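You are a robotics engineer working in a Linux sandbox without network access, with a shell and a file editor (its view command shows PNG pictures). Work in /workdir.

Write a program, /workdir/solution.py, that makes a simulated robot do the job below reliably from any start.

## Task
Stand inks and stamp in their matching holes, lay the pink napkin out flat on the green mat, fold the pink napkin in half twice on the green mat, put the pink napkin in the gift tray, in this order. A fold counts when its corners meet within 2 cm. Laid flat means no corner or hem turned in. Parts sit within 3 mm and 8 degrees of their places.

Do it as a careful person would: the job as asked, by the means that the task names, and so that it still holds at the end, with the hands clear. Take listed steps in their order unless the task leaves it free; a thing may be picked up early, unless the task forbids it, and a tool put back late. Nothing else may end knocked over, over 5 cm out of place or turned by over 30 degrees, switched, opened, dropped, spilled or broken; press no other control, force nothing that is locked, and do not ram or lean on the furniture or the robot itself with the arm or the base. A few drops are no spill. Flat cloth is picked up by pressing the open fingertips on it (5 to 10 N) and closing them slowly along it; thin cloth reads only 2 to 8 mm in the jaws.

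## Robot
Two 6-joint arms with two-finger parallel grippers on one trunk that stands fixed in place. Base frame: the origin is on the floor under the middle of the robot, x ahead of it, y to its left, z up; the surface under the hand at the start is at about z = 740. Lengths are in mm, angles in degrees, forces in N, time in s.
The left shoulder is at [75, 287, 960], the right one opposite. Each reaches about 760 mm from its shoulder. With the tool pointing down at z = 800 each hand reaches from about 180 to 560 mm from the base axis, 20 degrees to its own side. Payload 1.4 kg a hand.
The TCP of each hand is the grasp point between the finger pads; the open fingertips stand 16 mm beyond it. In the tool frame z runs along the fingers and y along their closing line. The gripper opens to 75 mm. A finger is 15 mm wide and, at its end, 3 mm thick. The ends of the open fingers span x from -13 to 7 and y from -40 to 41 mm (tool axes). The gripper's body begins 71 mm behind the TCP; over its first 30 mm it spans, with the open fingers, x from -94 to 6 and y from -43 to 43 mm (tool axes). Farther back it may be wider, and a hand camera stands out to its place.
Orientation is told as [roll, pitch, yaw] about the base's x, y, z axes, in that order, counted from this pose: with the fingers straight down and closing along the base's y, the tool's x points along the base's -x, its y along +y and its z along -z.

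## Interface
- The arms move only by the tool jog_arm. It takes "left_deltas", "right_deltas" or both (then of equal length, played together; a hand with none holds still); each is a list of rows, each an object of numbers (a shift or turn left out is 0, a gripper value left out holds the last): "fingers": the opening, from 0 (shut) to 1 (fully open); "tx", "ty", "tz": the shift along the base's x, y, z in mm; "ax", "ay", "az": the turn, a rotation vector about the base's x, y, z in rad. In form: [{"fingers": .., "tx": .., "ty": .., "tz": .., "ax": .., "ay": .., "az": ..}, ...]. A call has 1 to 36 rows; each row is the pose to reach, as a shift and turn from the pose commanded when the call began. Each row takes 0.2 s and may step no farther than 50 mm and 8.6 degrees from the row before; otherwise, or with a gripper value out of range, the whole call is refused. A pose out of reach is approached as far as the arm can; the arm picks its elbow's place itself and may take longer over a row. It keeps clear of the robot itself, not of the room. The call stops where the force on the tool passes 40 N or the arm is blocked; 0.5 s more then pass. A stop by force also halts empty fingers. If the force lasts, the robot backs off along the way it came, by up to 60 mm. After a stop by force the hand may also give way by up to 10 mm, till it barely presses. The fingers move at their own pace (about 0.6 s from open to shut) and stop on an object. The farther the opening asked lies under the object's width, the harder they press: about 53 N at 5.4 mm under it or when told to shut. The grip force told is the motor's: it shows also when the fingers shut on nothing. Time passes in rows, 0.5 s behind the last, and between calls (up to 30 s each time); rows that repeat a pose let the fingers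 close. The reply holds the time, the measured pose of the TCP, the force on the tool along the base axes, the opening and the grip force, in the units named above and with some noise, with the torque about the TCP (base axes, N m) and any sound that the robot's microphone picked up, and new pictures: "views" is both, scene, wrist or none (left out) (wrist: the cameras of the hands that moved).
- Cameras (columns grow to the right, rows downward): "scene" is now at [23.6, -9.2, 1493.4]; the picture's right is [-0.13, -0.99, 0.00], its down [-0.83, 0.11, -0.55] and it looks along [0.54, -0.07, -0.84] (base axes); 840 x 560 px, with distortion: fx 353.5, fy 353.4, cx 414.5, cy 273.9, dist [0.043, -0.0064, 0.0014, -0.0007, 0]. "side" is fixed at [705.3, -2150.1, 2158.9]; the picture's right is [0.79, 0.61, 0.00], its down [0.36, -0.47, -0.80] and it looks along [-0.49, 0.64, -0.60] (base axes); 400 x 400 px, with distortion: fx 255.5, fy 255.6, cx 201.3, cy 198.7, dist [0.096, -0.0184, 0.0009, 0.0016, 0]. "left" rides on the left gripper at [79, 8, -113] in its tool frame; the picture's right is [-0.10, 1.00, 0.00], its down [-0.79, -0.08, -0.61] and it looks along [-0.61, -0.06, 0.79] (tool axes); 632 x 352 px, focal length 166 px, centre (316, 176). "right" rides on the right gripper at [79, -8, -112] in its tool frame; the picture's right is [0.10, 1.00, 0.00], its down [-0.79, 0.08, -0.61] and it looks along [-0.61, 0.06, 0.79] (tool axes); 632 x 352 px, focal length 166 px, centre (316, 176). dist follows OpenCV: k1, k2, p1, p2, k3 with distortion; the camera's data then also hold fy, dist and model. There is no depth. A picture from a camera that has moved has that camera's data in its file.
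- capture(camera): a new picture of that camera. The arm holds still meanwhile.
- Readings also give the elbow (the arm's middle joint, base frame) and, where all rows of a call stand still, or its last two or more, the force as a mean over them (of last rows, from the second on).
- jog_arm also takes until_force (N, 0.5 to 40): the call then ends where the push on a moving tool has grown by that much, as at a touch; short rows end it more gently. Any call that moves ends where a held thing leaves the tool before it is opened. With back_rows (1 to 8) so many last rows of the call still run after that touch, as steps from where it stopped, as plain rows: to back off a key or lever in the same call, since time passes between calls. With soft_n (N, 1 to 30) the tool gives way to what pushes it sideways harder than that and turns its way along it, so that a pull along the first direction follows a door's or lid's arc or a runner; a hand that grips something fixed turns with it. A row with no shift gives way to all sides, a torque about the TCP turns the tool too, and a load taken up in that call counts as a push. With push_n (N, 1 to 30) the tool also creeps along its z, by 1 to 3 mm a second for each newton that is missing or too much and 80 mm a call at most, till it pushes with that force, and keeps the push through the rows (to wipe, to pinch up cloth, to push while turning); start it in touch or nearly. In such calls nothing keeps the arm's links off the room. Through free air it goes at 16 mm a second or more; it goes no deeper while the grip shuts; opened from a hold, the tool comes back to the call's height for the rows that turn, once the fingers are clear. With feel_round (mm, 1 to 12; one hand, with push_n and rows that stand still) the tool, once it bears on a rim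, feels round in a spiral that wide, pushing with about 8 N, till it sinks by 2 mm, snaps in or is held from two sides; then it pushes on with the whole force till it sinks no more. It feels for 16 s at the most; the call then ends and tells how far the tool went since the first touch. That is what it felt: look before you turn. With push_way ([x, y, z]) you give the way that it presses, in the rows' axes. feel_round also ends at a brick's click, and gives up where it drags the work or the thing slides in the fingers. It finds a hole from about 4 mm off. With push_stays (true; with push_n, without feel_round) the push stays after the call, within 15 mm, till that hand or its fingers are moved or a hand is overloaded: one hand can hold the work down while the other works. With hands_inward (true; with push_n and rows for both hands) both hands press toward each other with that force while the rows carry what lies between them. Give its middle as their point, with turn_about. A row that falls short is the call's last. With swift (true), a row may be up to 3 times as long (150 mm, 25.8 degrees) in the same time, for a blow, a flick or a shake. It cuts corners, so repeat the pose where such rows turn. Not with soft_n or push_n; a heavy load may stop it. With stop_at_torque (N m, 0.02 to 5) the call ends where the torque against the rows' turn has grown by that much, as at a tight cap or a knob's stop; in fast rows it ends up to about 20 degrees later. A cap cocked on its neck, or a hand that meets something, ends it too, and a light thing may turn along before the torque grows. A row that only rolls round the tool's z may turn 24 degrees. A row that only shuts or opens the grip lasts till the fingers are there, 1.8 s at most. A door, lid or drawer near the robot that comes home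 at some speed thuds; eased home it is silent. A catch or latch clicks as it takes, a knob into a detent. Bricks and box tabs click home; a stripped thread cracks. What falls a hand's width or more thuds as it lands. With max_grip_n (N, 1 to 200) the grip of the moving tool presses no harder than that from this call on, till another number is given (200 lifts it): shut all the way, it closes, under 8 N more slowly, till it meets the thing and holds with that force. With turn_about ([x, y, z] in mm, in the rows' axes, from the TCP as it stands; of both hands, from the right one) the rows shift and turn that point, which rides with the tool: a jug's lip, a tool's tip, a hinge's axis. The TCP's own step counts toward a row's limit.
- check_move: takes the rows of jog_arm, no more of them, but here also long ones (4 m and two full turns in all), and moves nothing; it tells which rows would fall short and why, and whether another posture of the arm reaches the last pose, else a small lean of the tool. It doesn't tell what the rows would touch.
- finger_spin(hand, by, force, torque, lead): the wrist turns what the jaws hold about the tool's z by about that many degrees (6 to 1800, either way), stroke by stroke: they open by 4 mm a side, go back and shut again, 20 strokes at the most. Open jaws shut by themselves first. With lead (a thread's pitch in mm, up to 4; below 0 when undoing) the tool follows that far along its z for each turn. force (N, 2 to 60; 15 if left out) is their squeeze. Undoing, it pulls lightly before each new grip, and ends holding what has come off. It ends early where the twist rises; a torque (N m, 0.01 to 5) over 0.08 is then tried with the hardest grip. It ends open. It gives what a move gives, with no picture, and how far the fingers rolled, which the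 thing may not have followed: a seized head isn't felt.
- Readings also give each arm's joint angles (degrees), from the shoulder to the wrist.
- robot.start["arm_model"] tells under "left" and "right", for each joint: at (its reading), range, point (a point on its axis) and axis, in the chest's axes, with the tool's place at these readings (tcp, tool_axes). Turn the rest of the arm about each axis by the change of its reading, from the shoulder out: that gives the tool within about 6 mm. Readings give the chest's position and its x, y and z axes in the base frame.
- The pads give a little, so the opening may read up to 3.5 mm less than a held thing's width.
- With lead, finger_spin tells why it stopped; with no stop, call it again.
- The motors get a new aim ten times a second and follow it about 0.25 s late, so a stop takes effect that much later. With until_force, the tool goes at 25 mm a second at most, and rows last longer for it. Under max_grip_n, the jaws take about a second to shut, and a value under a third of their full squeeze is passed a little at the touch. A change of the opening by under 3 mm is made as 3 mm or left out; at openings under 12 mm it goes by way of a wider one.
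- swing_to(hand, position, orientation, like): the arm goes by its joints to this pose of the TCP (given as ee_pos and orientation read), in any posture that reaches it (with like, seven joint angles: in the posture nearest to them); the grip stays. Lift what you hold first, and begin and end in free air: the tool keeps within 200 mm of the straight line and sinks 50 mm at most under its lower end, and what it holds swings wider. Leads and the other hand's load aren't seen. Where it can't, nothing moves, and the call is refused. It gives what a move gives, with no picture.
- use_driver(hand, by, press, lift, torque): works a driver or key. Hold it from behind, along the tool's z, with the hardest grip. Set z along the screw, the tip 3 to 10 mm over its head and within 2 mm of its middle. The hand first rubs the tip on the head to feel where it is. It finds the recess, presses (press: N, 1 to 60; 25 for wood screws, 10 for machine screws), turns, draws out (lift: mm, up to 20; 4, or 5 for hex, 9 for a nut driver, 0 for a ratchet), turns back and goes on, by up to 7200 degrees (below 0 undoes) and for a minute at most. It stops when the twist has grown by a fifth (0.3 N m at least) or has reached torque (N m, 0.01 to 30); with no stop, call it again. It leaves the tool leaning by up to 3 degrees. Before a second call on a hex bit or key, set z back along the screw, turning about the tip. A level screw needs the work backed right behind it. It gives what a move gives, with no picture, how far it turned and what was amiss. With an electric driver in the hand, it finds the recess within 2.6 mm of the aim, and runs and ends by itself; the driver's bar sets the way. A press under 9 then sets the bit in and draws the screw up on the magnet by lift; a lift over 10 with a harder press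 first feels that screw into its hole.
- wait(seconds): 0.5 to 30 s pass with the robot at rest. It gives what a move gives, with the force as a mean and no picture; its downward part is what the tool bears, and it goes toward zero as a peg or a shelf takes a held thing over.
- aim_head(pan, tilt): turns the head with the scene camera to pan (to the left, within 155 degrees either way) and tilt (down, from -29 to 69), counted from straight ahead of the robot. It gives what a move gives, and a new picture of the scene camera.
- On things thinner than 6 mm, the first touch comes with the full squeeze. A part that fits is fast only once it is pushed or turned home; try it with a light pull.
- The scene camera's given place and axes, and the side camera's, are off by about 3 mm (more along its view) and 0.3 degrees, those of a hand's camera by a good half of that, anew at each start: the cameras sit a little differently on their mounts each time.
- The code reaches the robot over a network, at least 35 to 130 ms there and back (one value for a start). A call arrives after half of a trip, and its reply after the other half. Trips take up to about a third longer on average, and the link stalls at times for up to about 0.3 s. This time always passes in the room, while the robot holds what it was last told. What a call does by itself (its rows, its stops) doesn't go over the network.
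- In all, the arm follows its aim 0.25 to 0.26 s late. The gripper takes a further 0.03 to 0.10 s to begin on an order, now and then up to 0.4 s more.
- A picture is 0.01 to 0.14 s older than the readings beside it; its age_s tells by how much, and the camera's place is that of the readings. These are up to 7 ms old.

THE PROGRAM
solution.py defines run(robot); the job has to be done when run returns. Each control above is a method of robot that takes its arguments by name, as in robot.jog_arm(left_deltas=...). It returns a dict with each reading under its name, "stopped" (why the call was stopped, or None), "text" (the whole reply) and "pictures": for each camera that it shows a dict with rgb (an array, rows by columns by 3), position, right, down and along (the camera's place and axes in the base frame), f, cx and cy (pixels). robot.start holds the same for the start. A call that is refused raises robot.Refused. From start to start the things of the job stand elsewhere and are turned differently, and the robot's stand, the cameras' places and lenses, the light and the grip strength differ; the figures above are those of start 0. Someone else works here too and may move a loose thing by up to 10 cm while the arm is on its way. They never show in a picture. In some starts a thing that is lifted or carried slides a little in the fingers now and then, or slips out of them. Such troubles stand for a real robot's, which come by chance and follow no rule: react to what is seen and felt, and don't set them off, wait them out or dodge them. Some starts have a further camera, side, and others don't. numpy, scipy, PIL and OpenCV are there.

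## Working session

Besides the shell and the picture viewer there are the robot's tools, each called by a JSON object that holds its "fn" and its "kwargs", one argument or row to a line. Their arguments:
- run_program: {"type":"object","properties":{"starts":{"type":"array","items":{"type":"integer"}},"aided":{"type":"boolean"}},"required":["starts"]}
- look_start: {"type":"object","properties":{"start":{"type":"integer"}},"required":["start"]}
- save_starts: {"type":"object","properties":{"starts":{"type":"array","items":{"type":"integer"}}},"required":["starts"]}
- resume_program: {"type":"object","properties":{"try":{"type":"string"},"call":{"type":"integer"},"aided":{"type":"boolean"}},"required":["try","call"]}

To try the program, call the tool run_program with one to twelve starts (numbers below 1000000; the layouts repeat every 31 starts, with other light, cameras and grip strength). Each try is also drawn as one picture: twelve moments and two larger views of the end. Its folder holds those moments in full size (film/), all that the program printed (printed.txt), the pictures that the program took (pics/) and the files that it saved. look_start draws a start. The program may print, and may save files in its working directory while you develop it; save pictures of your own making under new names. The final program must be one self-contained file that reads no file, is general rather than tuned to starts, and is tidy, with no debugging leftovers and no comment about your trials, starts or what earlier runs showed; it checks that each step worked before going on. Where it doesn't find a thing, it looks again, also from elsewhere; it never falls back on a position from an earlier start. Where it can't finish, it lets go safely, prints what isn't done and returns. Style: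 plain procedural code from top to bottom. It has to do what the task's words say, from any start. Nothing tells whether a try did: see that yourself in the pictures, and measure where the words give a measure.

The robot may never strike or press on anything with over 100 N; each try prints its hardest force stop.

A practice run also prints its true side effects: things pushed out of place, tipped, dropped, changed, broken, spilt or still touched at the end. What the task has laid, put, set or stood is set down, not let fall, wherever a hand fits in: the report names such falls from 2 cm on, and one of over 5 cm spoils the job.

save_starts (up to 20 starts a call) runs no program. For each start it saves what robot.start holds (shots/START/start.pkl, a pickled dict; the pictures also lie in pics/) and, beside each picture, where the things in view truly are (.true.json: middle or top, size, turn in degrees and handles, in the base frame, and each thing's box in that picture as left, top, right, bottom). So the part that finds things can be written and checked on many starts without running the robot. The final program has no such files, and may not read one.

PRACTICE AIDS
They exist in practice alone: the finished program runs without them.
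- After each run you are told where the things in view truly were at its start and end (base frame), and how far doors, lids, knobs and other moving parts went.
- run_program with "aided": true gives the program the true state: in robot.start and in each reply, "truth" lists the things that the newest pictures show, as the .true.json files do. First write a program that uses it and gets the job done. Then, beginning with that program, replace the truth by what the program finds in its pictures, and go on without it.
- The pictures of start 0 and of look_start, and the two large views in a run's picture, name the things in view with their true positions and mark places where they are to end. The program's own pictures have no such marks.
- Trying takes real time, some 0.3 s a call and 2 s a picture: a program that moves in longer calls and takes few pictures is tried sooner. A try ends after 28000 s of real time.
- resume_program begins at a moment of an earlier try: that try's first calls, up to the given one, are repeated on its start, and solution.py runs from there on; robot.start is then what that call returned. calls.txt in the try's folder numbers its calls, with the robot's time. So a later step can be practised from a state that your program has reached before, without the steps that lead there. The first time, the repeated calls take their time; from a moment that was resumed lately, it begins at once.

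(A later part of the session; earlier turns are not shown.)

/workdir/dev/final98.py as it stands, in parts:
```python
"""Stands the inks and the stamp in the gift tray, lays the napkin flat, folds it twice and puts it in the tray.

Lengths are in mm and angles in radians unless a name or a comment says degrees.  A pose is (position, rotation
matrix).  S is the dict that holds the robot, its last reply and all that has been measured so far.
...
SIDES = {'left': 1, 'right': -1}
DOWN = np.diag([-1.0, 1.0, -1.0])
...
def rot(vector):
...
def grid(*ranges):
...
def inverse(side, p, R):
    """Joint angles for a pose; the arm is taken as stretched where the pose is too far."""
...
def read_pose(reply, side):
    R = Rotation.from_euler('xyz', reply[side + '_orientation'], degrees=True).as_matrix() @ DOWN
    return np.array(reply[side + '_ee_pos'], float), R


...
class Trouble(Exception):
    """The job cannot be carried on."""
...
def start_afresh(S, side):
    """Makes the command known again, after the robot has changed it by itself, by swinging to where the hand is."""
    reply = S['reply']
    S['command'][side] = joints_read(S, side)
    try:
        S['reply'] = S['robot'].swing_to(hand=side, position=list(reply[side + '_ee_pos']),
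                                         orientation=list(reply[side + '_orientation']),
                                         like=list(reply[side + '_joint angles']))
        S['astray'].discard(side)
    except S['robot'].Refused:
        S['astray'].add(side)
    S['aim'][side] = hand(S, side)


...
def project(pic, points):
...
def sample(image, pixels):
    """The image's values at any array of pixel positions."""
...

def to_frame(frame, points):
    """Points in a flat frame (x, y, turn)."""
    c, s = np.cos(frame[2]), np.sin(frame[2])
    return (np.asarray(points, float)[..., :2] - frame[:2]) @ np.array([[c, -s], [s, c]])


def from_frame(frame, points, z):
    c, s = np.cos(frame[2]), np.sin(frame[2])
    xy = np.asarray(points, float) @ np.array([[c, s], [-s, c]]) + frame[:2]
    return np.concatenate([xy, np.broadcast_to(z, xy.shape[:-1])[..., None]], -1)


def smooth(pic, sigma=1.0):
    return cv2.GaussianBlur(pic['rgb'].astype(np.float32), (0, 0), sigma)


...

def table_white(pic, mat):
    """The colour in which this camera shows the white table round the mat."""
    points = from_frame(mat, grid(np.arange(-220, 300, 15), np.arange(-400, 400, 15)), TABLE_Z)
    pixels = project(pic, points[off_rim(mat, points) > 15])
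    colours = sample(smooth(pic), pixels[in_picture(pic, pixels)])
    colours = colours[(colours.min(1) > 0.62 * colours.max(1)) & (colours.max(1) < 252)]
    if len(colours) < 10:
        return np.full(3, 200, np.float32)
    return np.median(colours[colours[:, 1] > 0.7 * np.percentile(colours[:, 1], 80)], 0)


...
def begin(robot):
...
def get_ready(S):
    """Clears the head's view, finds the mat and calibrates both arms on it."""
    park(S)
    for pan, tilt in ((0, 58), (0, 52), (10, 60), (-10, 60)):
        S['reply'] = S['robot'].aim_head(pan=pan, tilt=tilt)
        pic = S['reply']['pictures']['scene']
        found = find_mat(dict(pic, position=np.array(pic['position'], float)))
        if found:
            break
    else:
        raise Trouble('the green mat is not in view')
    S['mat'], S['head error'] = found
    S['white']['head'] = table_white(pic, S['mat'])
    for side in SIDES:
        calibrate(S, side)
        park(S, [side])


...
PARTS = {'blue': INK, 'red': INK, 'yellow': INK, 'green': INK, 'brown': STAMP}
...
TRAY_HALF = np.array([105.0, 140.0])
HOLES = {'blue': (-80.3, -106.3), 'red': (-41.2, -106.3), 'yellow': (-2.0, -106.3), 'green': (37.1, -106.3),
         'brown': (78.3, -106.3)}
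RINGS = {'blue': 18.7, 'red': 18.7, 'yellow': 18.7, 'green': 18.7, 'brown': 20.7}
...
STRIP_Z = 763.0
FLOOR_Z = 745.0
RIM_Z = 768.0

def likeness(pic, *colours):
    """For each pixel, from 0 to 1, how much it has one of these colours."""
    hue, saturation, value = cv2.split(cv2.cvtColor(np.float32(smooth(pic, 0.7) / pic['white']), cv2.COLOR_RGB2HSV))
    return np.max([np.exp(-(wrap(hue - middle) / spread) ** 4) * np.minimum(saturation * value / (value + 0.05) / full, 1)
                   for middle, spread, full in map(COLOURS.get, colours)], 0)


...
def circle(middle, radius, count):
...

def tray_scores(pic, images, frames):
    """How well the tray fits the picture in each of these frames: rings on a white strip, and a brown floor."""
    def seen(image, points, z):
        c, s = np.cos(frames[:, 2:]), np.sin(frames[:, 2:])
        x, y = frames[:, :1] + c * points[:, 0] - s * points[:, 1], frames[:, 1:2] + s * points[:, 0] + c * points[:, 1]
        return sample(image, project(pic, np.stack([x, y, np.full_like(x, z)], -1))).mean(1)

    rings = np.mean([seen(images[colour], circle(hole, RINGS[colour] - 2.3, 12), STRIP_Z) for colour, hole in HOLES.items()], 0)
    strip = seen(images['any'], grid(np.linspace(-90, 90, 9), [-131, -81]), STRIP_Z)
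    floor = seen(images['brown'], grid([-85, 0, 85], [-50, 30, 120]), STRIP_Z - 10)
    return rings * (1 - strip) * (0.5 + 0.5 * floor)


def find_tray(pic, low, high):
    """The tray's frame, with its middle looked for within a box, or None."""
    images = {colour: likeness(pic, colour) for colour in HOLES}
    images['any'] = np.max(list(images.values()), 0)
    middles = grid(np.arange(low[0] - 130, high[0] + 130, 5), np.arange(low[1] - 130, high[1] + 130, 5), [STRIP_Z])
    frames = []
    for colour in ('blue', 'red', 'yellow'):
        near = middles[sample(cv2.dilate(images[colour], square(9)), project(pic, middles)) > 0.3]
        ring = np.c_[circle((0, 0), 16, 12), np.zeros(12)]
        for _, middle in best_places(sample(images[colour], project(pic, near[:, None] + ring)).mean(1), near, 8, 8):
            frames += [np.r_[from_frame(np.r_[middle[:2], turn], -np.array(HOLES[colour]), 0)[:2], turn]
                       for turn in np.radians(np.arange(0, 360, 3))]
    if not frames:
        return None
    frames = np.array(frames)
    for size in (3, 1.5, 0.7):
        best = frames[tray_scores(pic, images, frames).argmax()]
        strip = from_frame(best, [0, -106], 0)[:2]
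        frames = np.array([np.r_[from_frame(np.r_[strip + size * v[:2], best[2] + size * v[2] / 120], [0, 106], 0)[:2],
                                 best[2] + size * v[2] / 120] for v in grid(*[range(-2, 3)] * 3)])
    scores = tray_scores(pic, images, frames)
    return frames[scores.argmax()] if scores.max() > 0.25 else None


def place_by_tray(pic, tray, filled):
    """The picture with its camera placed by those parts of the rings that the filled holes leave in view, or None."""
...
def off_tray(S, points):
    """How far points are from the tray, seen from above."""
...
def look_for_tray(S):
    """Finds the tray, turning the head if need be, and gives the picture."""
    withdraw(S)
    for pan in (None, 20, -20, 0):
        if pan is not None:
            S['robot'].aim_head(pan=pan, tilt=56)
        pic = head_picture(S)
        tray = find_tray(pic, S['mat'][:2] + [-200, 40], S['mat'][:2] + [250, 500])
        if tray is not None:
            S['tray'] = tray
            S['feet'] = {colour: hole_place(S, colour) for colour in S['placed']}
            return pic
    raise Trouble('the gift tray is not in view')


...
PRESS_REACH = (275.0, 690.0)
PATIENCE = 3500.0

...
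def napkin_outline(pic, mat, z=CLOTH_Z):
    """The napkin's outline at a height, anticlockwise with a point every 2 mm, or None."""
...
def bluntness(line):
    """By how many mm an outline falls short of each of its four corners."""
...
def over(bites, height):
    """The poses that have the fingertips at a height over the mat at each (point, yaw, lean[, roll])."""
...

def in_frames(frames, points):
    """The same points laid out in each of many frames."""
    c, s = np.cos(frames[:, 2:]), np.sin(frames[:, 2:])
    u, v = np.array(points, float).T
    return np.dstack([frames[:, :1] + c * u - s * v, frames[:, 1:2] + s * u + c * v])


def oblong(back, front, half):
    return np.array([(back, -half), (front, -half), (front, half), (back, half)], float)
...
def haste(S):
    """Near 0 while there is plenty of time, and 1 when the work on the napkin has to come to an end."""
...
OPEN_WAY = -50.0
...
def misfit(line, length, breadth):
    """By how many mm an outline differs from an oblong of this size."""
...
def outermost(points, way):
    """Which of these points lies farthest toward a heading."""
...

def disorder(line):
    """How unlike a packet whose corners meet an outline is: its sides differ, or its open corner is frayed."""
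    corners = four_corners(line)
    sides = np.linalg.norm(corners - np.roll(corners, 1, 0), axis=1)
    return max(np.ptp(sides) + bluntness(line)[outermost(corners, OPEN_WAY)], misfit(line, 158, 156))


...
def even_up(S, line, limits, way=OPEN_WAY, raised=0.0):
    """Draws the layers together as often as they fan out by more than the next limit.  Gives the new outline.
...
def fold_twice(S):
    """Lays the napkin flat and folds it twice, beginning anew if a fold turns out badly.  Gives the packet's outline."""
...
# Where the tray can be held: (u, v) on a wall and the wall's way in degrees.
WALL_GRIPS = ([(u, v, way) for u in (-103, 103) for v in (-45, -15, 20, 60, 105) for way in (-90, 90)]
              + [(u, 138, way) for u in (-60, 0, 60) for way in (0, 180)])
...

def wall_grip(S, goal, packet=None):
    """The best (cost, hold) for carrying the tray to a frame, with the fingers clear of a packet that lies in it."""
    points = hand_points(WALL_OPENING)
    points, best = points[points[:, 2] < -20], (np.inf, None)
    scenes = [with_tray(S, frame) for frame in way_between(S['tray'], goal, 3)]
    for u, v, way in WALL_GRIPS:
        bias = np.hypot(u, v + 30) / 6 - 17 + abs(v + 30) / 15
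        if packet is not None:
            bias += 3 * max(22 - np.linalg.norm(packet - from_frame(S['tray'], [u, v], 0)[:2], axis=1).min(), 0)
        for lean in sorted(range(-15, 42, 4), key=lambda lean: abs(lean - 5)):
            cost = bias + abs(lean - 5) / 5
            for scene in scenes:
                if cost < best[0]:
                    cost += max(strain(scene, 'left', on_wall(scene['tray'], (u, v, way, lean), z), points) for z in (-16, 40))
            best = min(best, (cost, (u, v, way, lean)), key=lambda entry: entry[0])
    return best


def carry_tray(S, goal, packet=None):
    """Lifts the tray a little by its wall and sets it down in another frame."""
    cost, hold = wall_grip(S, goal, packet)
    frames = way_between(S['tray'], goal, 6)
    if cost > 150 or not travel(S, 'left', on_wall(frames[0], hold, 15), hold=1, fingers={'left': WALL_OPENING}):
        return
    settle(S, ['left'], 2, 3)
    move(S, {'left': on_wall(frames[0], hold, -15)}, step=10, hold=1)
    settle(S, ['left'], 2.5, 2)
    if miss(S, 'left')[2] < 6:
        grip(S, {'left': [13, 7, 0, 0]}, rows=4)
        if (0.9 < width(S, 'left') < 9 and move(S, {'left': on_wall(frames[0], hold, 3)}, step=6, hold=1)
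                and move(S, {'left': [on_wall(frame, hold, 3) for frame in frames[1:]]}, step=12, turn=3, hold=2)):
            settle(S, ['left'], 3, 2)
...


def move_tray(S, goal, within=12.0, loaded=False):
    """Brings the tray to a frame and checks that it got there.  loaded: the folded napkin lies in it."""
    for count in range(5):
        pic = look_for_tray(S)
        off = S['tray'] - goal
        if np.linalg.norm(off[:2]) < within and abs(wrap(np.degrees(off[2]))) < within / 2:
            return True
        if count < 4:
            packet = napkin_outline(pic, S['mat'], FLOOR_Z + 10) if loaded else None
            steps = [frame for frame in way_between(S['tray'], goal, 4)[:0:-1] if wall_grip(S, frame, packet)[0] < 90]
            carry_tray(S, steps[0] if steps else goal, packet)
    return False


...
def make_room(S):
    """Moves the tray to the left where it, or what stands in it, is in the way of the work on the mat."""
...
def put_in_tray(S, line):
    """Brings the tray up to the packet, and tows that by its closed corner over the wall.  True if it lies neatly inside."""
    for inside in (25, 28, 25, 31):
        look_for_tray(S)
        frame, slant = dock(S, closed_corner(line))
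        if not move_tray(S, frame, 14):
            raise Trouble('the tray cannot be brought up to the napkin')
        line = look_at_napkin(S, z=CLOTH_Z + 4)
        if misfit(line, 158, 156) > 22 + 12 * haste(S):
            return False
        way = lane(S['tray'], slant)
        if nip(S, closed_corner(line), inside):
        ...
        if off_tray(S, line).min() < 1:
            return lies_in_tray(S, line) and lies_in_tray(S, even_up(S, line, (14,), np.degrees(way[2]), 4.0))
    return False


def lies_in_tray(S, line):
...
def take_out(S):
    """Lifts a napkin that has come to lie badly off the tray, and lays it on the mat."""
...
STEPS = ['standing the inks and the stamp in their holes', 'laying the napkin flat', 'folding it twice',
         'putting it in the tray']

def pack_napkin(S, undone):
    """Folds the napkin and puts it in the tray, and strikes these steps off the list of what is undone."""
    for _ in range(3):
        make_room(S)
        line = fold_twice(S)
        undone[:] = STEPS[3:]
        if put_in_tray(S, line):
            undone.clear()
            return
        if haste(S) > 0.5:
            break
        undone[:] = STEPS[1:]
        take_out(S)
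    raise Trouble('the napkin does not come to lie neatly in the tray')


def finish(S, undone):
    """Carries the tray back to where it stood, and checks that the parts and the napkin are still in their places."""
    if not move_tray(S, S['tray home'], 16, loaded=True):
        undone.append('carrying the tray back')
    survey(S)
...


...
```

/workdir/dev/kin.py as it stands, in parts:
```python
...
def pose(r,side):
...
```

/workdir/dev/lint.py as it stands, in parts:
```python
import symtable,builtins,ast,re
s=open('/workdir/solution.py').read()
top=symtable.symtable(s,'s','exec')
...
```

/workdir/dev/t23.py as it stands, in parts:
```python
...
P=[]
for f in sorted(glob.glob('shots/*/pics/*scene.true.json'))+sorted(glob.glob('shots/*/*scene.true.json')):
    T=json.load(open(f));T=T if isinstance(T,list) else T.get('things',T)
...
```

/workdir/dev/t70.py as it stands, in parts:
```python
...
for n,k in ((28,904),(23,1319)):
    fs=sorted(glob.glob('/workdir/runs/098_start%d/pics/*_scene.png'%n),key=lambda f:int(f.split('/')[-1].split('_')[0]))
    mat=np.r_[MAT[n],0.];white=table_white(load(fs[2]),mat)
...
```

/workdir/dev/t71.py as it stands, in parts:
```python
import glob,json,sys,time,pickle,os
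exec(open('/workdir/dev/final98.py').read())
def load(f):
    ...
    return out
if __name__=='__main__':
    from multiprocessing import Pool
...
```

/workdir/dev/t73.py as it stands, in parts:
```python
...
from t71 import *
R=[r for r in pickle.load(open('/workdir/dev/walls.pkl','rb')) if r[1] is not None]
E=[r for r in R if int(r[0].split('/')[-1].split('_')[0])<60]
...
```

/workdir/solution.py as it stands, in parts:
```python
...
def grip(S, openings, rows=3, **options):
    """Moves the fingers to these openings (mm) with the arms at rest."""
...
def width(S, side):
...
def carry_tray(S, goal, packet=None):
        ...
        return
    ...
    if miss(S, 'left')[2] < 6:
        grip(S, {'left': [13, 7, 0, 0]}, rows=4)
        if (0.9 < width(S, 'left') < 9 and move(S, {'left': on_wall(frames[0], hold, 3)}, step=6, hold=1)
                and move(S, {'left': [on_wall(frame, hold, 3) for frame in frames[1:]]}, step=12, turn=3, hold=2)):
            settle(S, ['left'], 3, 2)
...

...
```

```bash
cd /workdir; cat > dev/ed100.py <<'EOF'
s=open('/workdir/dev/final98.py').read()
def rep(a,b):
    global s
    assert s.count(a)==1,(s.count(a),a)
    s=s.replace(a,b)
inf='''def in_frames(frames, points):
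    """The same points laid out in each of many frames."""
    c, s = np.cos(frames[:, 2:]), np.sin(frames[:, 2:])
    u, v = np.array(points, float).T
    return np.dstack([frames[:, :1] + c * u - s * v, frames[:, 1:2] + s * u + c * v])


'''
rep(inf,'')
rep('def smooth(pic, sigma=1.0):',inf+'def smooth(pic, sigma=1.0):')
a=s.index('def tray_scores(');b=s.index('def find_tray(')
s=s[:a]+'''def mean_at(pic, image, frames, points, z):
    """For each frame, the mean of an image over these points of the frame, which lie at the heights z."""
    spots = in_frames(frames, points)
    return sample(image, project(pic, np.dstack([spots, np.broadcast_to(z, spots.shape[:2])]))).mean(1)


def tray_scores(pic, images, frames):
    """How well the tray fits the picture in each of these frames: rings on a white strip, and a brown floor."""
    rings = np.mean([mean_at(pic, images[colour], frames, circle(hole, RINGS[colour] - 2.3, 12), STRIP_Z)
                     for colour, hole in HOLES.items()], 0)
    strip = mean_at(pic, images['any'], frames, grid(np.linspace(-90, 90, 9), [-131, -81]), STRIP_Z)
    floor = mean_at(pic, images['brown'], frames, grid([-85, 0, 85], [-50, 30, 120]), STRIP_Z - 10)
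    return rings * (1 - strip) * (0.5 + 0.5 * floor)


def set_on_walls(pic, brown, tray):
    """The tray's frame, moved onto the outline of its walls where that plainly lies elsewhere.

    Parts that stand in the holes hide the rings and look like them.  The outline is a wall's rim, or its foot if the
    wall faces the camera.
    """
    marks = np.r_[grid([-TRAY_HALF[0], TRAY_HALF[0]], range(-50, 131, 20)), grid(range(-90, 91, 12), TRAY_HALF[1:])]
    outward = (np.abs(marks) == TRAY_HALF) * np.sign(marks)
    z = np.where(((to_frame(tray, pic['position']) - marks) * outward).sum(1) > 0, FLOOR_Z, RIM_Z)
    best = tray
    for size, reach in ((3, 12), (1, 3)):
        frames = best + size * grid(range(-reach, reach + 1), range(-reach, reach + 1), np.arange(-4, 5) / 120)
        scores = mean_at(pic, brown, frames, marks - 5 * outward, z) - mean_at(pic, brown, frames, marks + 3 * outward, z)
        best = frames[scores.argmax()]
    off = ((to_frame(tray, from_frame(best, marks, 0)) - marks) * outward).sum(1)
    return best if scores.max() > 0.6 and np.abs(off).max() > 7 else tray


'''+s[b:]
rep("    return frames[scores.argmax()] if scores.max() > 0.25 else None\n\n\ndef place_by_tray",
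    "    return set_on_walls(pic, images['brown'], frames[scores.argmax()]) if scores.max() > 0.25 else None\n\n\ndef place_by_tray")
rep('PATIENCE = 3500.0','PATIENCE = 7000.0')
rep('''def disorder(line):
    """How unlike a packet whose corners meet an outline is: its sides differ, or its open corner is frayed."""''',
'''def disorder(line, way=OPEN_WAY):
    """How unlike a packet whose corners meet an outline is: its sides differ, or its open corner, toward way, is frayed."""''')
rep("bluntness(line)[outermost(corners, OPEN_WAY)]","bluntness(line)[outermost(corners, way)]")
rep('''def wall_grip(S, goal, packet=None):
    """The best (cost, hold) for carrying the tray to a frame, with the fingers clear of a packet that lies in it."""
''','''def wall_grip(S, goal, packet=None, chance=0.0):
    """The best (cost, hold) for carrying the tray to a frame, with the fingers clear of a packet that lies in it.

    Up to chance is added to each cost at random, so that a hold that fails is not tried over and over.
    """
''')
rep("bias = np.hypot(u, v + 30) / 6 - 17 + abs(v + 30) / 15\n","bias = np.hypot(u, v + 30) / 6 - 17 + abs(v + 30) / 15 + chance * S['dice'].random()\n")
rep('''def carry_tray(S, goal, packet=None):
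    """Lifts the tray a little by its wall and sets it down in another frame."""
    cost, hold = wall_grip(S, goal, packet)''','''def carry_tray(S, goal, packet, chance):
    """Lifts the tray a little by its wall and sets it down in another frame."""
    cost, hold = wall_grip(S, goal, packet, chance)''')
rep('''    for count in range(5):
        pic = look_for_tray(S)
        off = S['tray'] - goal''','''    for chance in (0, 0, 8, 8, 12, 12, None):
        pic = look_for_tray(S)
        off = S['tray'] - goal''')
rep("        if count < 4:\n            packet =","        if chance is not None:\n            packet =")
rep("carry_tray(S, steps[0] if steps else goal, packet)","carry_tray(S, steps[0] if steps else goal, packet, chance)")
rep('''    """Brings the tray up to the packet, and tows that by its closed corner over the wall.  True if it lies neatly inside."""
''','''    """Brings the tray up to the packet, and tows that by its closed corner over the wall.

    Gives the packet's disorder in the tray, or infinity if it has not come to lie inside.
    """
''')
rep('''        if misfit(line, 158, 156) > 22 + 12 * haste(S):
            return False
''','''        if misfit(line, 158, 156) > 22 + 12 * haste(S):
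            break
''')
rep('''            return lies_in_tray(S, line) and lies_in_tray(S, even_up(S, line, (14,), np.degrees(way[2]), 4.0))
    return False
''','''            if lies_in_tray(S, line):
                line = even_up(S, line, (14,), np.degrees(way[2]), 4.0)
            return disorder(line, np.degrees(way[2])) if lies_in_tray(S, line) else np.inf
    return np.inf
''')
a=s.index('def pack_napkin(');b=s.index('def finish(')
s=s[:a]+'''def pack_napkin(S, undone):
    """Folds the napkin and puts it in the tray, and strikes these steps off the list of what is undone.

    While there is time, a packet whose layers have shifted on the way in is taken out and folded anew.
    """
    while True:
        make_room(S)
        line = fold_twice(S)
        undone[:] = STEPS[3:]
        fault = put_in_tray(S, line)
        if fault < 16 + 24 * haste(S) or haste(S) > 0.3:
            break
        undone[:] = STEPS[1:]
        take_out(S)
    if fault == np.inf:
        raise Trouble('the napkin does not come to lie neatly in the tray')
    undone[:] = ['making the corners of the folded napkin meet within 2 cm'] if fault > 20 else []


'''+s[b:]
open('/workdir/dev/final100.py','w').write(s)
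EOF
python3 dev/ed100.py && python3 -m py_compile dev/final100.py && diff dev/final98.py dev/final100.py | wc -l; grep -n "mean_at\|'dice'" dev/final100.py | head -20; awk '{ if (length>m) m=length } END {print m}' dev/final100.py
cat > dev/t75.py <<'EOF'
import glob,json,pickle,time,cv2,numpy as np
O={};N={}
exec(open('/workdir/dev/final98.py').read(),O);exec(open('/workdir/dev/final100.py').read(),N)
def load(f):
    p=json.load(open(f[:-4]+'.json'));p['rgb']=cv2.imread(f)[...,::-1].copy();p['position']=np.array(p['position']);return p
def work(r):
    f,t,_,_,white=r
    pic=load(f);pic['white']=white
    return f,t,N['set_on_walls'](pic,N['likeness'](pic,'brown'),t),white
def shot(f):
    pic=load(f);T={t['name']:t for t in json.load(open(f[:-4]+'.true.json'))['things']}
    mat=np.r_[T['green mat']['top'][:2],0.];pic['white']=N['table_white'](pic,mat)
    o,n=(M['find_tray'](pic,mat[:2]+[-200,40],mat[:2]+[250,500]) for M in (O,N))
    return None if o is None or n is None else (bool(np.allclose(o,n)),round(float(np.linalg.norm(n[:2]-T['gift tray']['centre'][:2])),1))
if __name__=='__main__':
    from multiprocessing import Pool
    R=[r for r in pickle.load(open('/workdir/dev/walls.pkl','rb')) if r[1] is not None]
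    with Pool(2) as p:
        print('shots',p.map(shot,sorted(glob.glob('/workdir/shots/*/pics/000_scene.png'))))
        Q=p.map(work,R)
    C=[q for q in Q if not np.array_equal(q[1],q[2])];print(len(Q),'changed',len(C))
    tiles=[];last=None
    for f,t,n,white in C:
        d=np.r_[N['to_frame'](t,n[:2]),np.degrees(n[2]-t[2])].round(1);print(f[14:],d)
        key=(f.split('/')[3],tuple((t[:2]//15)))
        if key==last: continue
        last=key
        pic=load(f);c=n[:2];g=np.moveaxis(np.indices((380,380)),0,-1)*-1.0+190+c
        im=N['sample'](pic['rgb'].astype(np.float32),N['project'](pic,np.dstack([g,np.full((380,380),768.)]))).clip(0,255).astype(np.uint8).copy()
        px=lambda p:tuple(int(round(v)) for v in ((190+c-p[:2]))[::-1])
        for u,v,way in N['WALL_GRIPS']:
            cv2.circle(im,px(N['from_frame'](t,[u,v],0)),2,(255,0,0),-1);cv2.circle(im,px(N['from_frame'](n,[u,v],0)),2,(0,255,255),-1)
        cv2.putText(im,f[14:-10],(2,14),0,.5,(255,255,0));tiles.append(im)
    tiles=tiles[:12];tiles+=[np.zeros_like(tiles[0])]*(-len(tiles)%4)
    cv2.imwrite('/workdir/dev/m6.png',np.vstack([np.hstack(tiles[i:i+4]) for i in range(0,len(tiles),4)])[...,::-1])
EOF
OMP_NUM_THREADS=1 OPENBLAS_NUM_THREADS=1 timeout 150 python3 dev/t75.py
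```

```text
149
576:         'dice': np.random.default_rng(0), 'remarks': []}
714:def mean_at(pic, image, frames, points, z):
722:    rings = np.mean([mean_at(pic, images[colour], frames, circle(hole, RINGS[colour] - 2.3, 12), STRIP_Z)
724:    strip = mean_at(pic, images['any'], frames, grid(np.linspace(-90, 90, 9), [-131, -81]), STRIP_Z)
725:    floor = mean_at(pic, images['brown'], frames, grid([-85, 0, 85], [-50, 30, 120]), STRIP_Z - 10)
741:        scores = mean_at(pic, brown, frames, marks - 5 * outward, z) - mean_at(pic, brown, frames, marks + 3 * outward, z)
881:            cost = abs(turn) / 12 + abs(lean - 12) / 5 + (height - 28) / 2 + 4 * S['setbacks'][colour] * S['dice'].random()
1149:                extra += np.linalg.norm(spot - middle) / 10 + 5 * S['dice'].random()
1680:        bites = [(cost + 15 * S['dice'].random(), bite_near(S, 'right', line, target))
1724:            pairs.append((edge_doubt(line, first, second) + 22 * again + 8 * S['dice'].random(), ends))
2113:        bias = np.hypot(u, v + 30) / 6 - 17 + abs(v + 30) / 15 + chance * S['dice'].random()
2264:        cost, *bite = bite_near(S, 'left', line, line.mean(0) + S['dice'].normal(0, 15, 2))
128
multiprocessing.pool.RemoteTraceback: 
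"""
Traceback (most recent call last):
  File "/workdir/dev/t75.py", line 14, in shot
    return None if o is None or n is None else (bool(np.allclose(o,n)),round(float(np.linalg.norm(n[:2]-T['gift tray']['centre'][:2])),1))
                                                                                                        ~~~~~~~~~~~~~~^^^^^^^^^^
KeyError: 'centre'
"""

The above exception was the direct cause of the following exception:

Traceback (most recent call last):
  File "/workdir/dev/t75.py", line 19, in <module>
    print('shots',p.map(shot,sorted(glob.glob('/workdir/shots/*/pics/000_scene.png'))))
                  ~~~~~^^^^^^^^^^^^^^^^^^^^^^^^^^^^^^^^^^^^^^^^^^^^^^^^^^^^^^^^^^^^^^^
KeyError: 'centre'
```

View /workdir/dev/m6.png

```text
The path /workdir/dev/m6.png does not exist. Please provide a valid path.
```

```bash
cd /workdir; sed -i "s/T={t\['name'\]:t for t in json.load(open(f\[:-4\]+'.true.json'))\['things'\]}/T={t['name']:t for t in json.load(open(f[:-4]+'.true.json'))['things'][::-1]}/" dev/t75.py; OMP_NUM_THREADS=1 OPENBLAS_NUM_THREADS=1 timeout 150 python3 dev/t75.py 2>&1 | tail -50
```

```text
shots [(True, 7.9), (True, 5.0), None, (True, 2.9), (True, 5.7), (False, 6.5), (True, 5.3), (True, 4.6), (True, 10.8), (True, 6.0), (True, 8.5), (True, 4.2), (True, 2.0), (True, 5.6), (True, 2.1), (True, 4.2), (True, 1.8), (True, 4.0), None, (True, 4.8)]
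252 changed 26
095_start62/pics/747_scene.png [-2.5 -2.   2.9]
095_start74/pics/581_scene.png [-4.4  2.4  1.9]
095_start74/pics/802_scene.png [-4.4  2.4  1.9]
095_start74/pics/835_scene.png [-4.4  2.4  1.9]
095_start74/pics/848_scene.png [-4.4  2.4  1.9]
095_start74/pics/898_scene.png [-11.3   1.4   4.8]
096_start103/pics/616_scene.png [-4.6  3.5  2.4]
096_start103/pics/619_scene.png [-4.6  3.5  2.9]
098_start23/pics/1378_scene.png [16.9 20.1  0. ]
098_start24/pics/505_scene.png [ 4.   1.1 -1.4]
098_start28/pics/603_scene.png [22.  -4.1  0.5]
098_start28/pics/870_scene.png [22.  -4.1  0. ]
098_start28/pics/882_scene.png [22.  -4.1  0. ]
098_start28/pics/916_scene.png [22.  -3.9  0. ]
098_start28/pics/945_scene.png [22.  -3.9  0. ]
098_start28/pics/969_scene.png [22. -4.  0.]
092_start48/pics/644_scene.png [-18.9   8.2   0. ]
092_start48/pics/897_scene.png [-17.9   8.6  -0.5]
092_start48/pics/933_scene.png [-17.9   8.6  -0.5]
092_start48/pics/969_scene.png [-18.9   8.2   0. ]
092_start48/pics/1011_scene.png [-17.9   8.6   0. ]
092_start48/pics/1046_scene.png [-17.9   8.6   0. ]
082_start17/pics/446_scene.png [-2.9  6.5  0.5]
082_start17/pics/686_scene.png [-3.9  6.2  1. ]
082_start17/pics/722_scene.png [-3.9  6.2  1. ]
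082_start17/pics/861_scene.png [-2.9  6.5  0.5]
```

View /workdir/dev/m6.png

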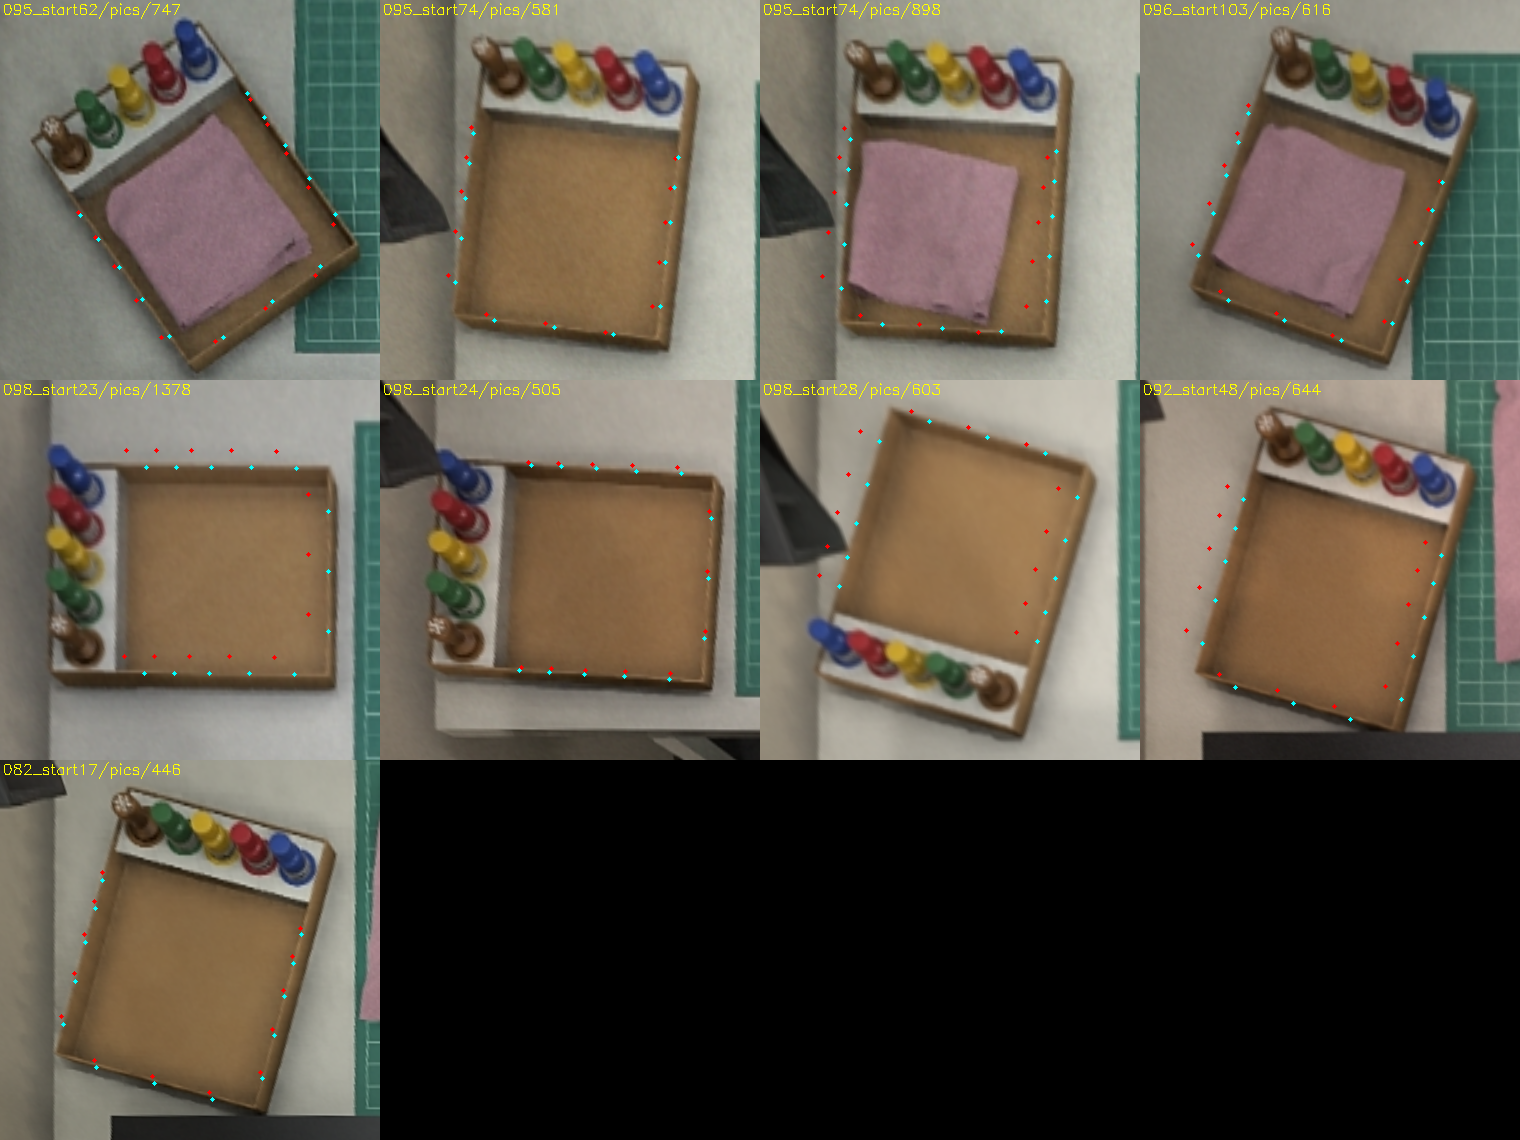

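```bash
cd /workdir; sed -n "$(grep -n '^def survey' solution.py | cut -d: -f1),+26p" solution.py; sed -n "$(grep -n '^def stand_parts' solution.py | cut -d: -f1),+40p" solution.py; grep -n "survey(S)\|S\['placed'\]" solution.py; sed -n "$(grep -n '^def standing_parts' solution.py | cut -d: -f1),+14p" solution.py
```

```text
def survey(S):
    """Looks for the tray, the parts and the napkin's heap with the head camera, and gives the picture."""
    before = S.get('tray')
    pic = look_for_tray(S)
    if before is None or np.linalg.norm(S['tray'][:2] - before[:2]) > 35:
        S['tray home'] = S['tray']
    S['placed'] = [colour for colour in PARTS if seated(S, pic, colour) > (0.22 if colour in S['placed'] else 0.4)
                   or colour in S['placed'] and not sightings(S, pic, colour, 0.4)]
    S['feet'] = {colour: hole_place(S, colour) for colour in S['placed']}
    note_parts(S, pic)
    cells = from_frame(S['mat'], grid(np.arange(-220, 380, 30), np.arange(-560, 300, 30)), TABLE_Z + 15)
    pink = sample(cv2.blur(likeness(pic, 'pink'), (7, 7)), project(pic, cells)) > 0.6
    S['heap'] = [(x, y, 22, 795) for x, y, _ in cells[pink]]
    return pic


def search(S):
    """Looks over the table with the hands' cameras till a part that is not in its hole shows."""
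    views = ('right', -60, -330), ('right', 60, -300), ('right', 0, -80), ('left', 0, 120), ('left', 0, 330)
    for side, ahead, aside in views:
        spot = at(np.maximum(S['mat'][:2] + [ahead, aside], [350, -520]), 900)
        found = reaching(S, side, spot, None, 0)
        if found and travel(S, side, tips_at(spot, tool(*found)), hold=2):
            note_parts(S, hand_picture(S, side))
        withdraw(S)
        if len(S['feet']) > len(S['placed']):
            return
def stand_parts(S):
    """Stands each part in its hole, the hole farthest from the left arm first."""
    S.update({'placed': [], 'setbacks': dict.fromkeys(PARTS, 0), 'not found at': {colour: [] for colour in PARTS}})
    for _ in range(45):
        pic = survey(S)
        if len(S['placed']) == len(PARTS):
            S['heap'] = []
            return
        if len(S['feet']) == len(S['placed']):
            search(S)
        todo = [colour for colour in S['feet'] if colour not in S['placed'] and S['setbacks'][colour] < 8]
        if not todo:
            break
        colour = max(todo, key=lambda name: np.linalg.norm(hole_place(S, name)[:2] - arm_base('left'))
                     - 200 * (S['setbacks'][name] // 3))
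        if fallen := S['setbacks'][colour] % 4 < 3 and lying_part(pic, colour, S['feet'][colour], 1.12):
            stand_up(S, colour, *fallen)
        if fallen or not stand_part(S, colour):
            S['setbacks'][colour] += 1
    raise Trouble('not in their holes: ' + ', '.join(colour for colour in PARTS if colour not in S['placed']))


# ---------------------------------------------------------------- seeing the napkin

NAPKIN = 312.0
CLOTH_Z = 744.0
SHUT_HAND = hand_points(10)
PRESS_REACH = (275.0, 690.0)
PATIENCE = 3500.0


def resampled(line, spacing=2.0):
    closed = np.vstack([line, line[:1]])
    run = np.r_[0, np.cumsum(np.linalg.norm(np.diff(closed, axis=0), axis=1))]
    return np.stack([np.interp(np.arange(0, run[-1], spacing), run, closed[:, k]) for k in (0, 1)], 1)


def napkin_outline(pic, mat, z=CLOTH_Z):
    """The napkin's outline at a height, anticlockwise with a point every 2 mm, or None."""
    low = mat[:2] + [-300, -640]
    cells = low + 2.0 * np.moveaxis(np.indices((350, 600)), 0, -1)
924:            S['feet'] = {colour: hole_place(S, colour) for colour in S['placed']}
949:def survey(S):
955:    S['placed'] = [colour for colour in PARTS if seated(S, pic, colour) > (0.22 if colour in S['placed'] else 0.4)
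956:                   or colour in S['placed'] and not sightings(S, pic, colour, 0.4)]
957:    S['feet'] = {colour: hole_place(S, colour) for colour in S['placed']}
974:        if len(S['feet']) > len(S['placed']):
1154:    seen = place_by_tray(pic, S['tray'], S['placed'])
1213:        S['placed'].append(colour)
1224:        pic = survey(S)
1225:        if len(S['placed']) == len(PARTS):
1228:        if len(S['feet']) == len(S['placed']):
1230:        todo = [colour for colour in S['feet'] if colour not in S['placed'] and S['setbacks'][colour] < 8]
1239:    raise Trouble('not in their holes: ' + ', '.join(colour for colour in PARTS if colour not in S['placed']))
2070:    scene['feet'] = {colour: hole_place(scene, colour) for colour in S['placed']}
2270:    survey(S)
2271:    if len(S['placed']) < len(PARTS) and STEPS[0] not in undone:
def standing_parts(pic, colour, low, high, z=TABLE_Z + 1):
    """Scores and foot points of the likeliest places, within a box, where this part stands."""
    image, shape = likeness(pic, colour), PARTS[colour]
    feet = grid(np.arange(low[0], high[0], 2.5), np.arange(low[1], high[1], 2.5), [z])
    feet = feet[sample(image, project(pic, feet + UP * shape['solid'][1])) > 0.4]
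    found = []
    for _, foot in best_places(part_scores(pic, image, shape, feet, np.tile(UP, (len(feet), 1))), feet, 20, 4):
        near = foot + grid(np.arange(-3, 3.1, 0.4), np.arange(-3, 3.1, 0.4), [0])
        scores = part_scores(pic, image, shape, near, np.tile(UP, (len(near), 1)))
        found.append((scores.max(), near[scores > 0.97 * scores.max()].mean(0)))
    return sorted(found, key=lambda entry: -entry[0])


def lying_part(pic, colour, near, bias):
    """The foot and axis of a part on its side near a place, or None unless that fits bias times better than standing."""
```

```bash
cd /workdir; python3 - <<'EOF'
s=open('/workdir/dev/final100.py').read()
def rep(a,b):
    global s
    assert s.count(a)==1,(s.count(a),a)
    s=s.replace(a,b)
rep("return set_on_walls(pic, images['brown'], frames[scores.argmax()]) if scores.max() > 0.25 else None","return frames[scores.argmax()] if scores.max() > 0.25 else None")
rep("def set_on_walls(pic, brown, tray):","def set_on_walls(pic, tray):")
rep("    best = tray\n    for size, reach in ((3, 12)","    brown, best = likeness(pic, 'brown'), tray\n    for size, reach in ((3, 12)")
rep("            S['tray'] = tray\n","            S['tray'] = set_on_walls(pic, tray) if len(S['placed']) == len(PARTS) else tray\n")
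open('/workdir/dev/final100.py','w').write(s)
EOF
sed -n "$(grep -n '^def begin' dev/final100.py | cut -d: -f1),+32p" dev/final100.py
cat > dev/t76.py <<'EOF'
import glob,json,pickle,sys,time
exec(open('/workdir/dev/final100.py').read())
def load(f):
    p=json.load(open(f[:-4]+'.json'));p['rgb']=cv2.imread(f)[...,::-1].copy();p['position']=np.array(p['position']);return p
MAT={20:(525,0),21:(475,50),22:(375,0),23:(525,0),24:(475,50),25:(375,0),26:(525,0),27:(475,50),28:(475,50),29:(475,50),30:(425,-100)}
class Stub:
    class Refused(Exception): pass
    def __init__(s,pics,t):
        s.start=pickle.load(open('/workdir/shots/0/start.pkl','rb'));s.pics=pics;s.r=dict(s.start,t=t,stopped=None,text='');s.n=0
        s.pose={k:read_pose(s.r,k) for k in SIDES}
    def jog_arm(s,**a):
        s.n+=1
        for k in SIDES:
            rows=a.get(k+'_deltas')
            if rows:
                w=rows[-1];p,R=s.pose[k];p=p+[w['tx'],w['ty'],w['tz']];R=rot([w['ax'],w['ay'],w['az']])@R;s.pose[k]=p,R
                s.r=dict(s.r);s.r[k+'_ee_pos']=list(p);s.r[k+'_orientation']=list(Rotation.from_matrix(R@DOWN).as_euler('xyz',degrees=True))
                s.r[k+'_joint angles']=list(np.degrees(np.insert(inverse(k,p,R),2,0)))
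                if 'fingers' in w: s.r[k+'_width']=max(75*w['fingers'],2.5)
        s.r['t']+=1.7;return s.r
    def capture(s,camera):
        f=s.pics.pop(0) if len(s.pics)>1 else s.pics[0];s.last=f
        return dict(s.r,pictures={camera:load(f)})
    def aim_head(s,**a): return s.r
    def swing_to(s,**a): return s.r
real_fold,real_put,real_take=fold_twice,put_in_tray,take_out
def trial(n,t):
    global fold_twice,put_in_tray,take_out,make_room
    fs=sorted(glob.glob('/workdir/runs/098_start%d/pics/*_scene.png'%n),key=lambda f:int(f.split('/')[-1].split('_')[0]))
    mat=np.r_[MAT[n],0.];white=table_white(load(fs[2]),mat)
    info=[]
    for f in fs[-14:]:
        pic=load(f);pic['white']=white;tr=find_tray(pic,mat[:2]+[-200,40],mat[:2]+[250,500]);ln=napkin_outline(pic,mat,748)
        info.append((f,tr,ln,tr is not None and ln is not None and off_tray({'tray':tr},ln.mean(0))==0))
    k=[i for i,x in enumerate(info) if x[3]][0]
    script=lambda:[info[k-1][0]]*3+[x[0] for x in info[k:]]
    rb=Stub(script(),t);S=begin(rb);S.update(mat=mat,placed=list(PARTS),heap=[],tray=info[k-1][1],feet={});S['white']['head']=white
    S['not found at']={c:[] for c in PARTS};S['setbacks']=dict.fromkeys(PARTS,0);S['tray home']=info[-1][1]
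    log=[]
    def fold_twice(S): rb.pics=script();rb.r['t']+=2200;return info[k-1][2]
    def make_room(S): pass
    def put_in_tray(S,line): v=real_put(S,line);log.append(('fault',round(float(v),1),round(rb.r['t'])));return v
    def take_out(S): rb.pics=[info[k][0]]*2+[info[k-1][0]];real_take(S);log.append('out')
    undone=STEPS[1:]
    try: pack_napkin(S,undone)
    except Trouble as e: log.append(str(e))
    rb.pics=[fs[-1]];finish(S,undone)
    return n,log,undone,rb.n
if __name__=='__main__':
    from multiprocessing import Pool
    with Pool(2) as p:
        for r in p.starmap(trial,[(n,0.) for n in (24,26,25,27,21,30)],1): print(r)
EOF
OMP_NUM_THREADS=1 OPENBLAS_NUM_THREADS=1 timeout 140 python3 dev/t76.py 2>&1 | tail -40
```

```text
def begin(robot):
    S = {'robot': robot, 'reply': robot.start, 'head error': np.zeros(6), 'mount': {}, 'white': {}, 'astray': set(),
         'model': {side: np.zeros(15) for side in SIDES}, 'sightings': {side: [] for side in SIDES}, 'let go at': [],
         'dice': np.random.default_rng(0), 'remarks': []}
    S['command'] = {side: joints_read(S, side) for side in SIDES}
    S['aim'] = {side: hand(S, side) for side in SIDES}
    return S


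def get_ready(S):
    """Clears the head's view, finds the mat and calibrates both arms on it."""
    park(S)
    for pan, tilt in ((0, 58), (0, 52), (10, 60), (-10, 60)):
        S['reply'] = S['robot'].aim_head(pan=pan, tilt=tilt)
        pic = S['reply']['pictures']['scene']
        found = find_mat(dict(pic, position=np.array(pic['position'], float)))
        if found:
            break
    else:
        raise Trouble('the green mat is not in view')
    S['mat'], S['head error'] = found
    S['white']['head'] = table_white(pic, S['mat'])
    for side in SIDES:
        calibrate(S, side)
        park(S, [side])


# ---------------------------------------------------------------- finding the inks, the stamp and the tray

# Hue (degrees), its spread and the saturation of each colour, with the table taken as white.
COLOURS = {'blue': (-133, 25, 0.45), 'red': (-3, 13, 0.45), 'yellow': (46, 9, 0.55), 'green': (126, 27, 0.28),
           'brown': (29, 12, 0.42), 'pink': (-32, 24, 0.13)}
# The parts' shapes as (radius, height) from the foot up: sides and ends of the coloured outline, arcs that show as
(24, [('fault', 15.0, 2258)], [], 34)
(26, [('fault', 12.2, 2258)], [], 34)
(25, [('fault', 32.7, 2225), 'out', ('fault', 32.7, 4488), 'out', ('fault', 32.7, 6751)], ['making the corners of the folded napkin meet within 2 cm'], 89)
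(27, [('fault', 49.3, 2225), 'out', ('fault', 49.3, 4493), 'out', ('fault', 49.3, 6761)], ['making the corners of the folded napkin meet within 2 cm'], 95)
(21, [('fault', 32.2, 2258), 'out', ('fault', 32.2, 4558), 'out', ('fault', 32.2, 6858)], ['making the corners of the folded napkin meet within 2 cm'], 152)
(30, [('fault', 9.7, 2258)], [], 34)
```

```bash
cd /workdir; python3 - <<'EOF'
s=open('/workdir/dev/final100.py').read()
s=s.replace('PATIENCE = 7000.0','PATIENCE = 1.0').replace('for _ in range(45):','for _ in range(9):')
s=s.replace("        grip(S, {'left': [13, 7, 0, 0]}, rows=4)\n","        grip(S, {'left': [13, 7, 0, 0]}, rows=4)\n        print('wall', round(S['reply']['t']), width(S, 'left'), hold, chance)\n")
s=s.replace("            S['tray'] = set_on_walls(pic, tray) if len(S['placed']) == len(PARTS) else tray\n","            S['tray'] = set_on_walls(pic, tray) if len(S['placed']) == len(PARTS) else tray\n            if len(S['placed']) == len(PARTS): print('rings', (tray * [1, 1, 57.3]).round(), 'used', (S['tray'] * [1, 1, 57.3]).round())\n")
open('/workdir/solution.py','w').write(s)
EOF
python3 -m py_compile solution.py && diff solution.py dev/final100.py
```

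```text
951d950
<             if len(S['placed']) == len(PARTS): print('rings', (tray * [1, 1, 57.3]).round(), 'used', (S['tray'] * [1, 1, 57.3]).round())
1251c1250
<     for _ in range(9):
---
>     for _ in range(45):
1276c1275
< PATIENCE = 1.0
---
> PATIENCE = 7000.0
2137d2135
<         print('wall', round(S['reply']['t']), width(S, 'left'), hold, chance)
```

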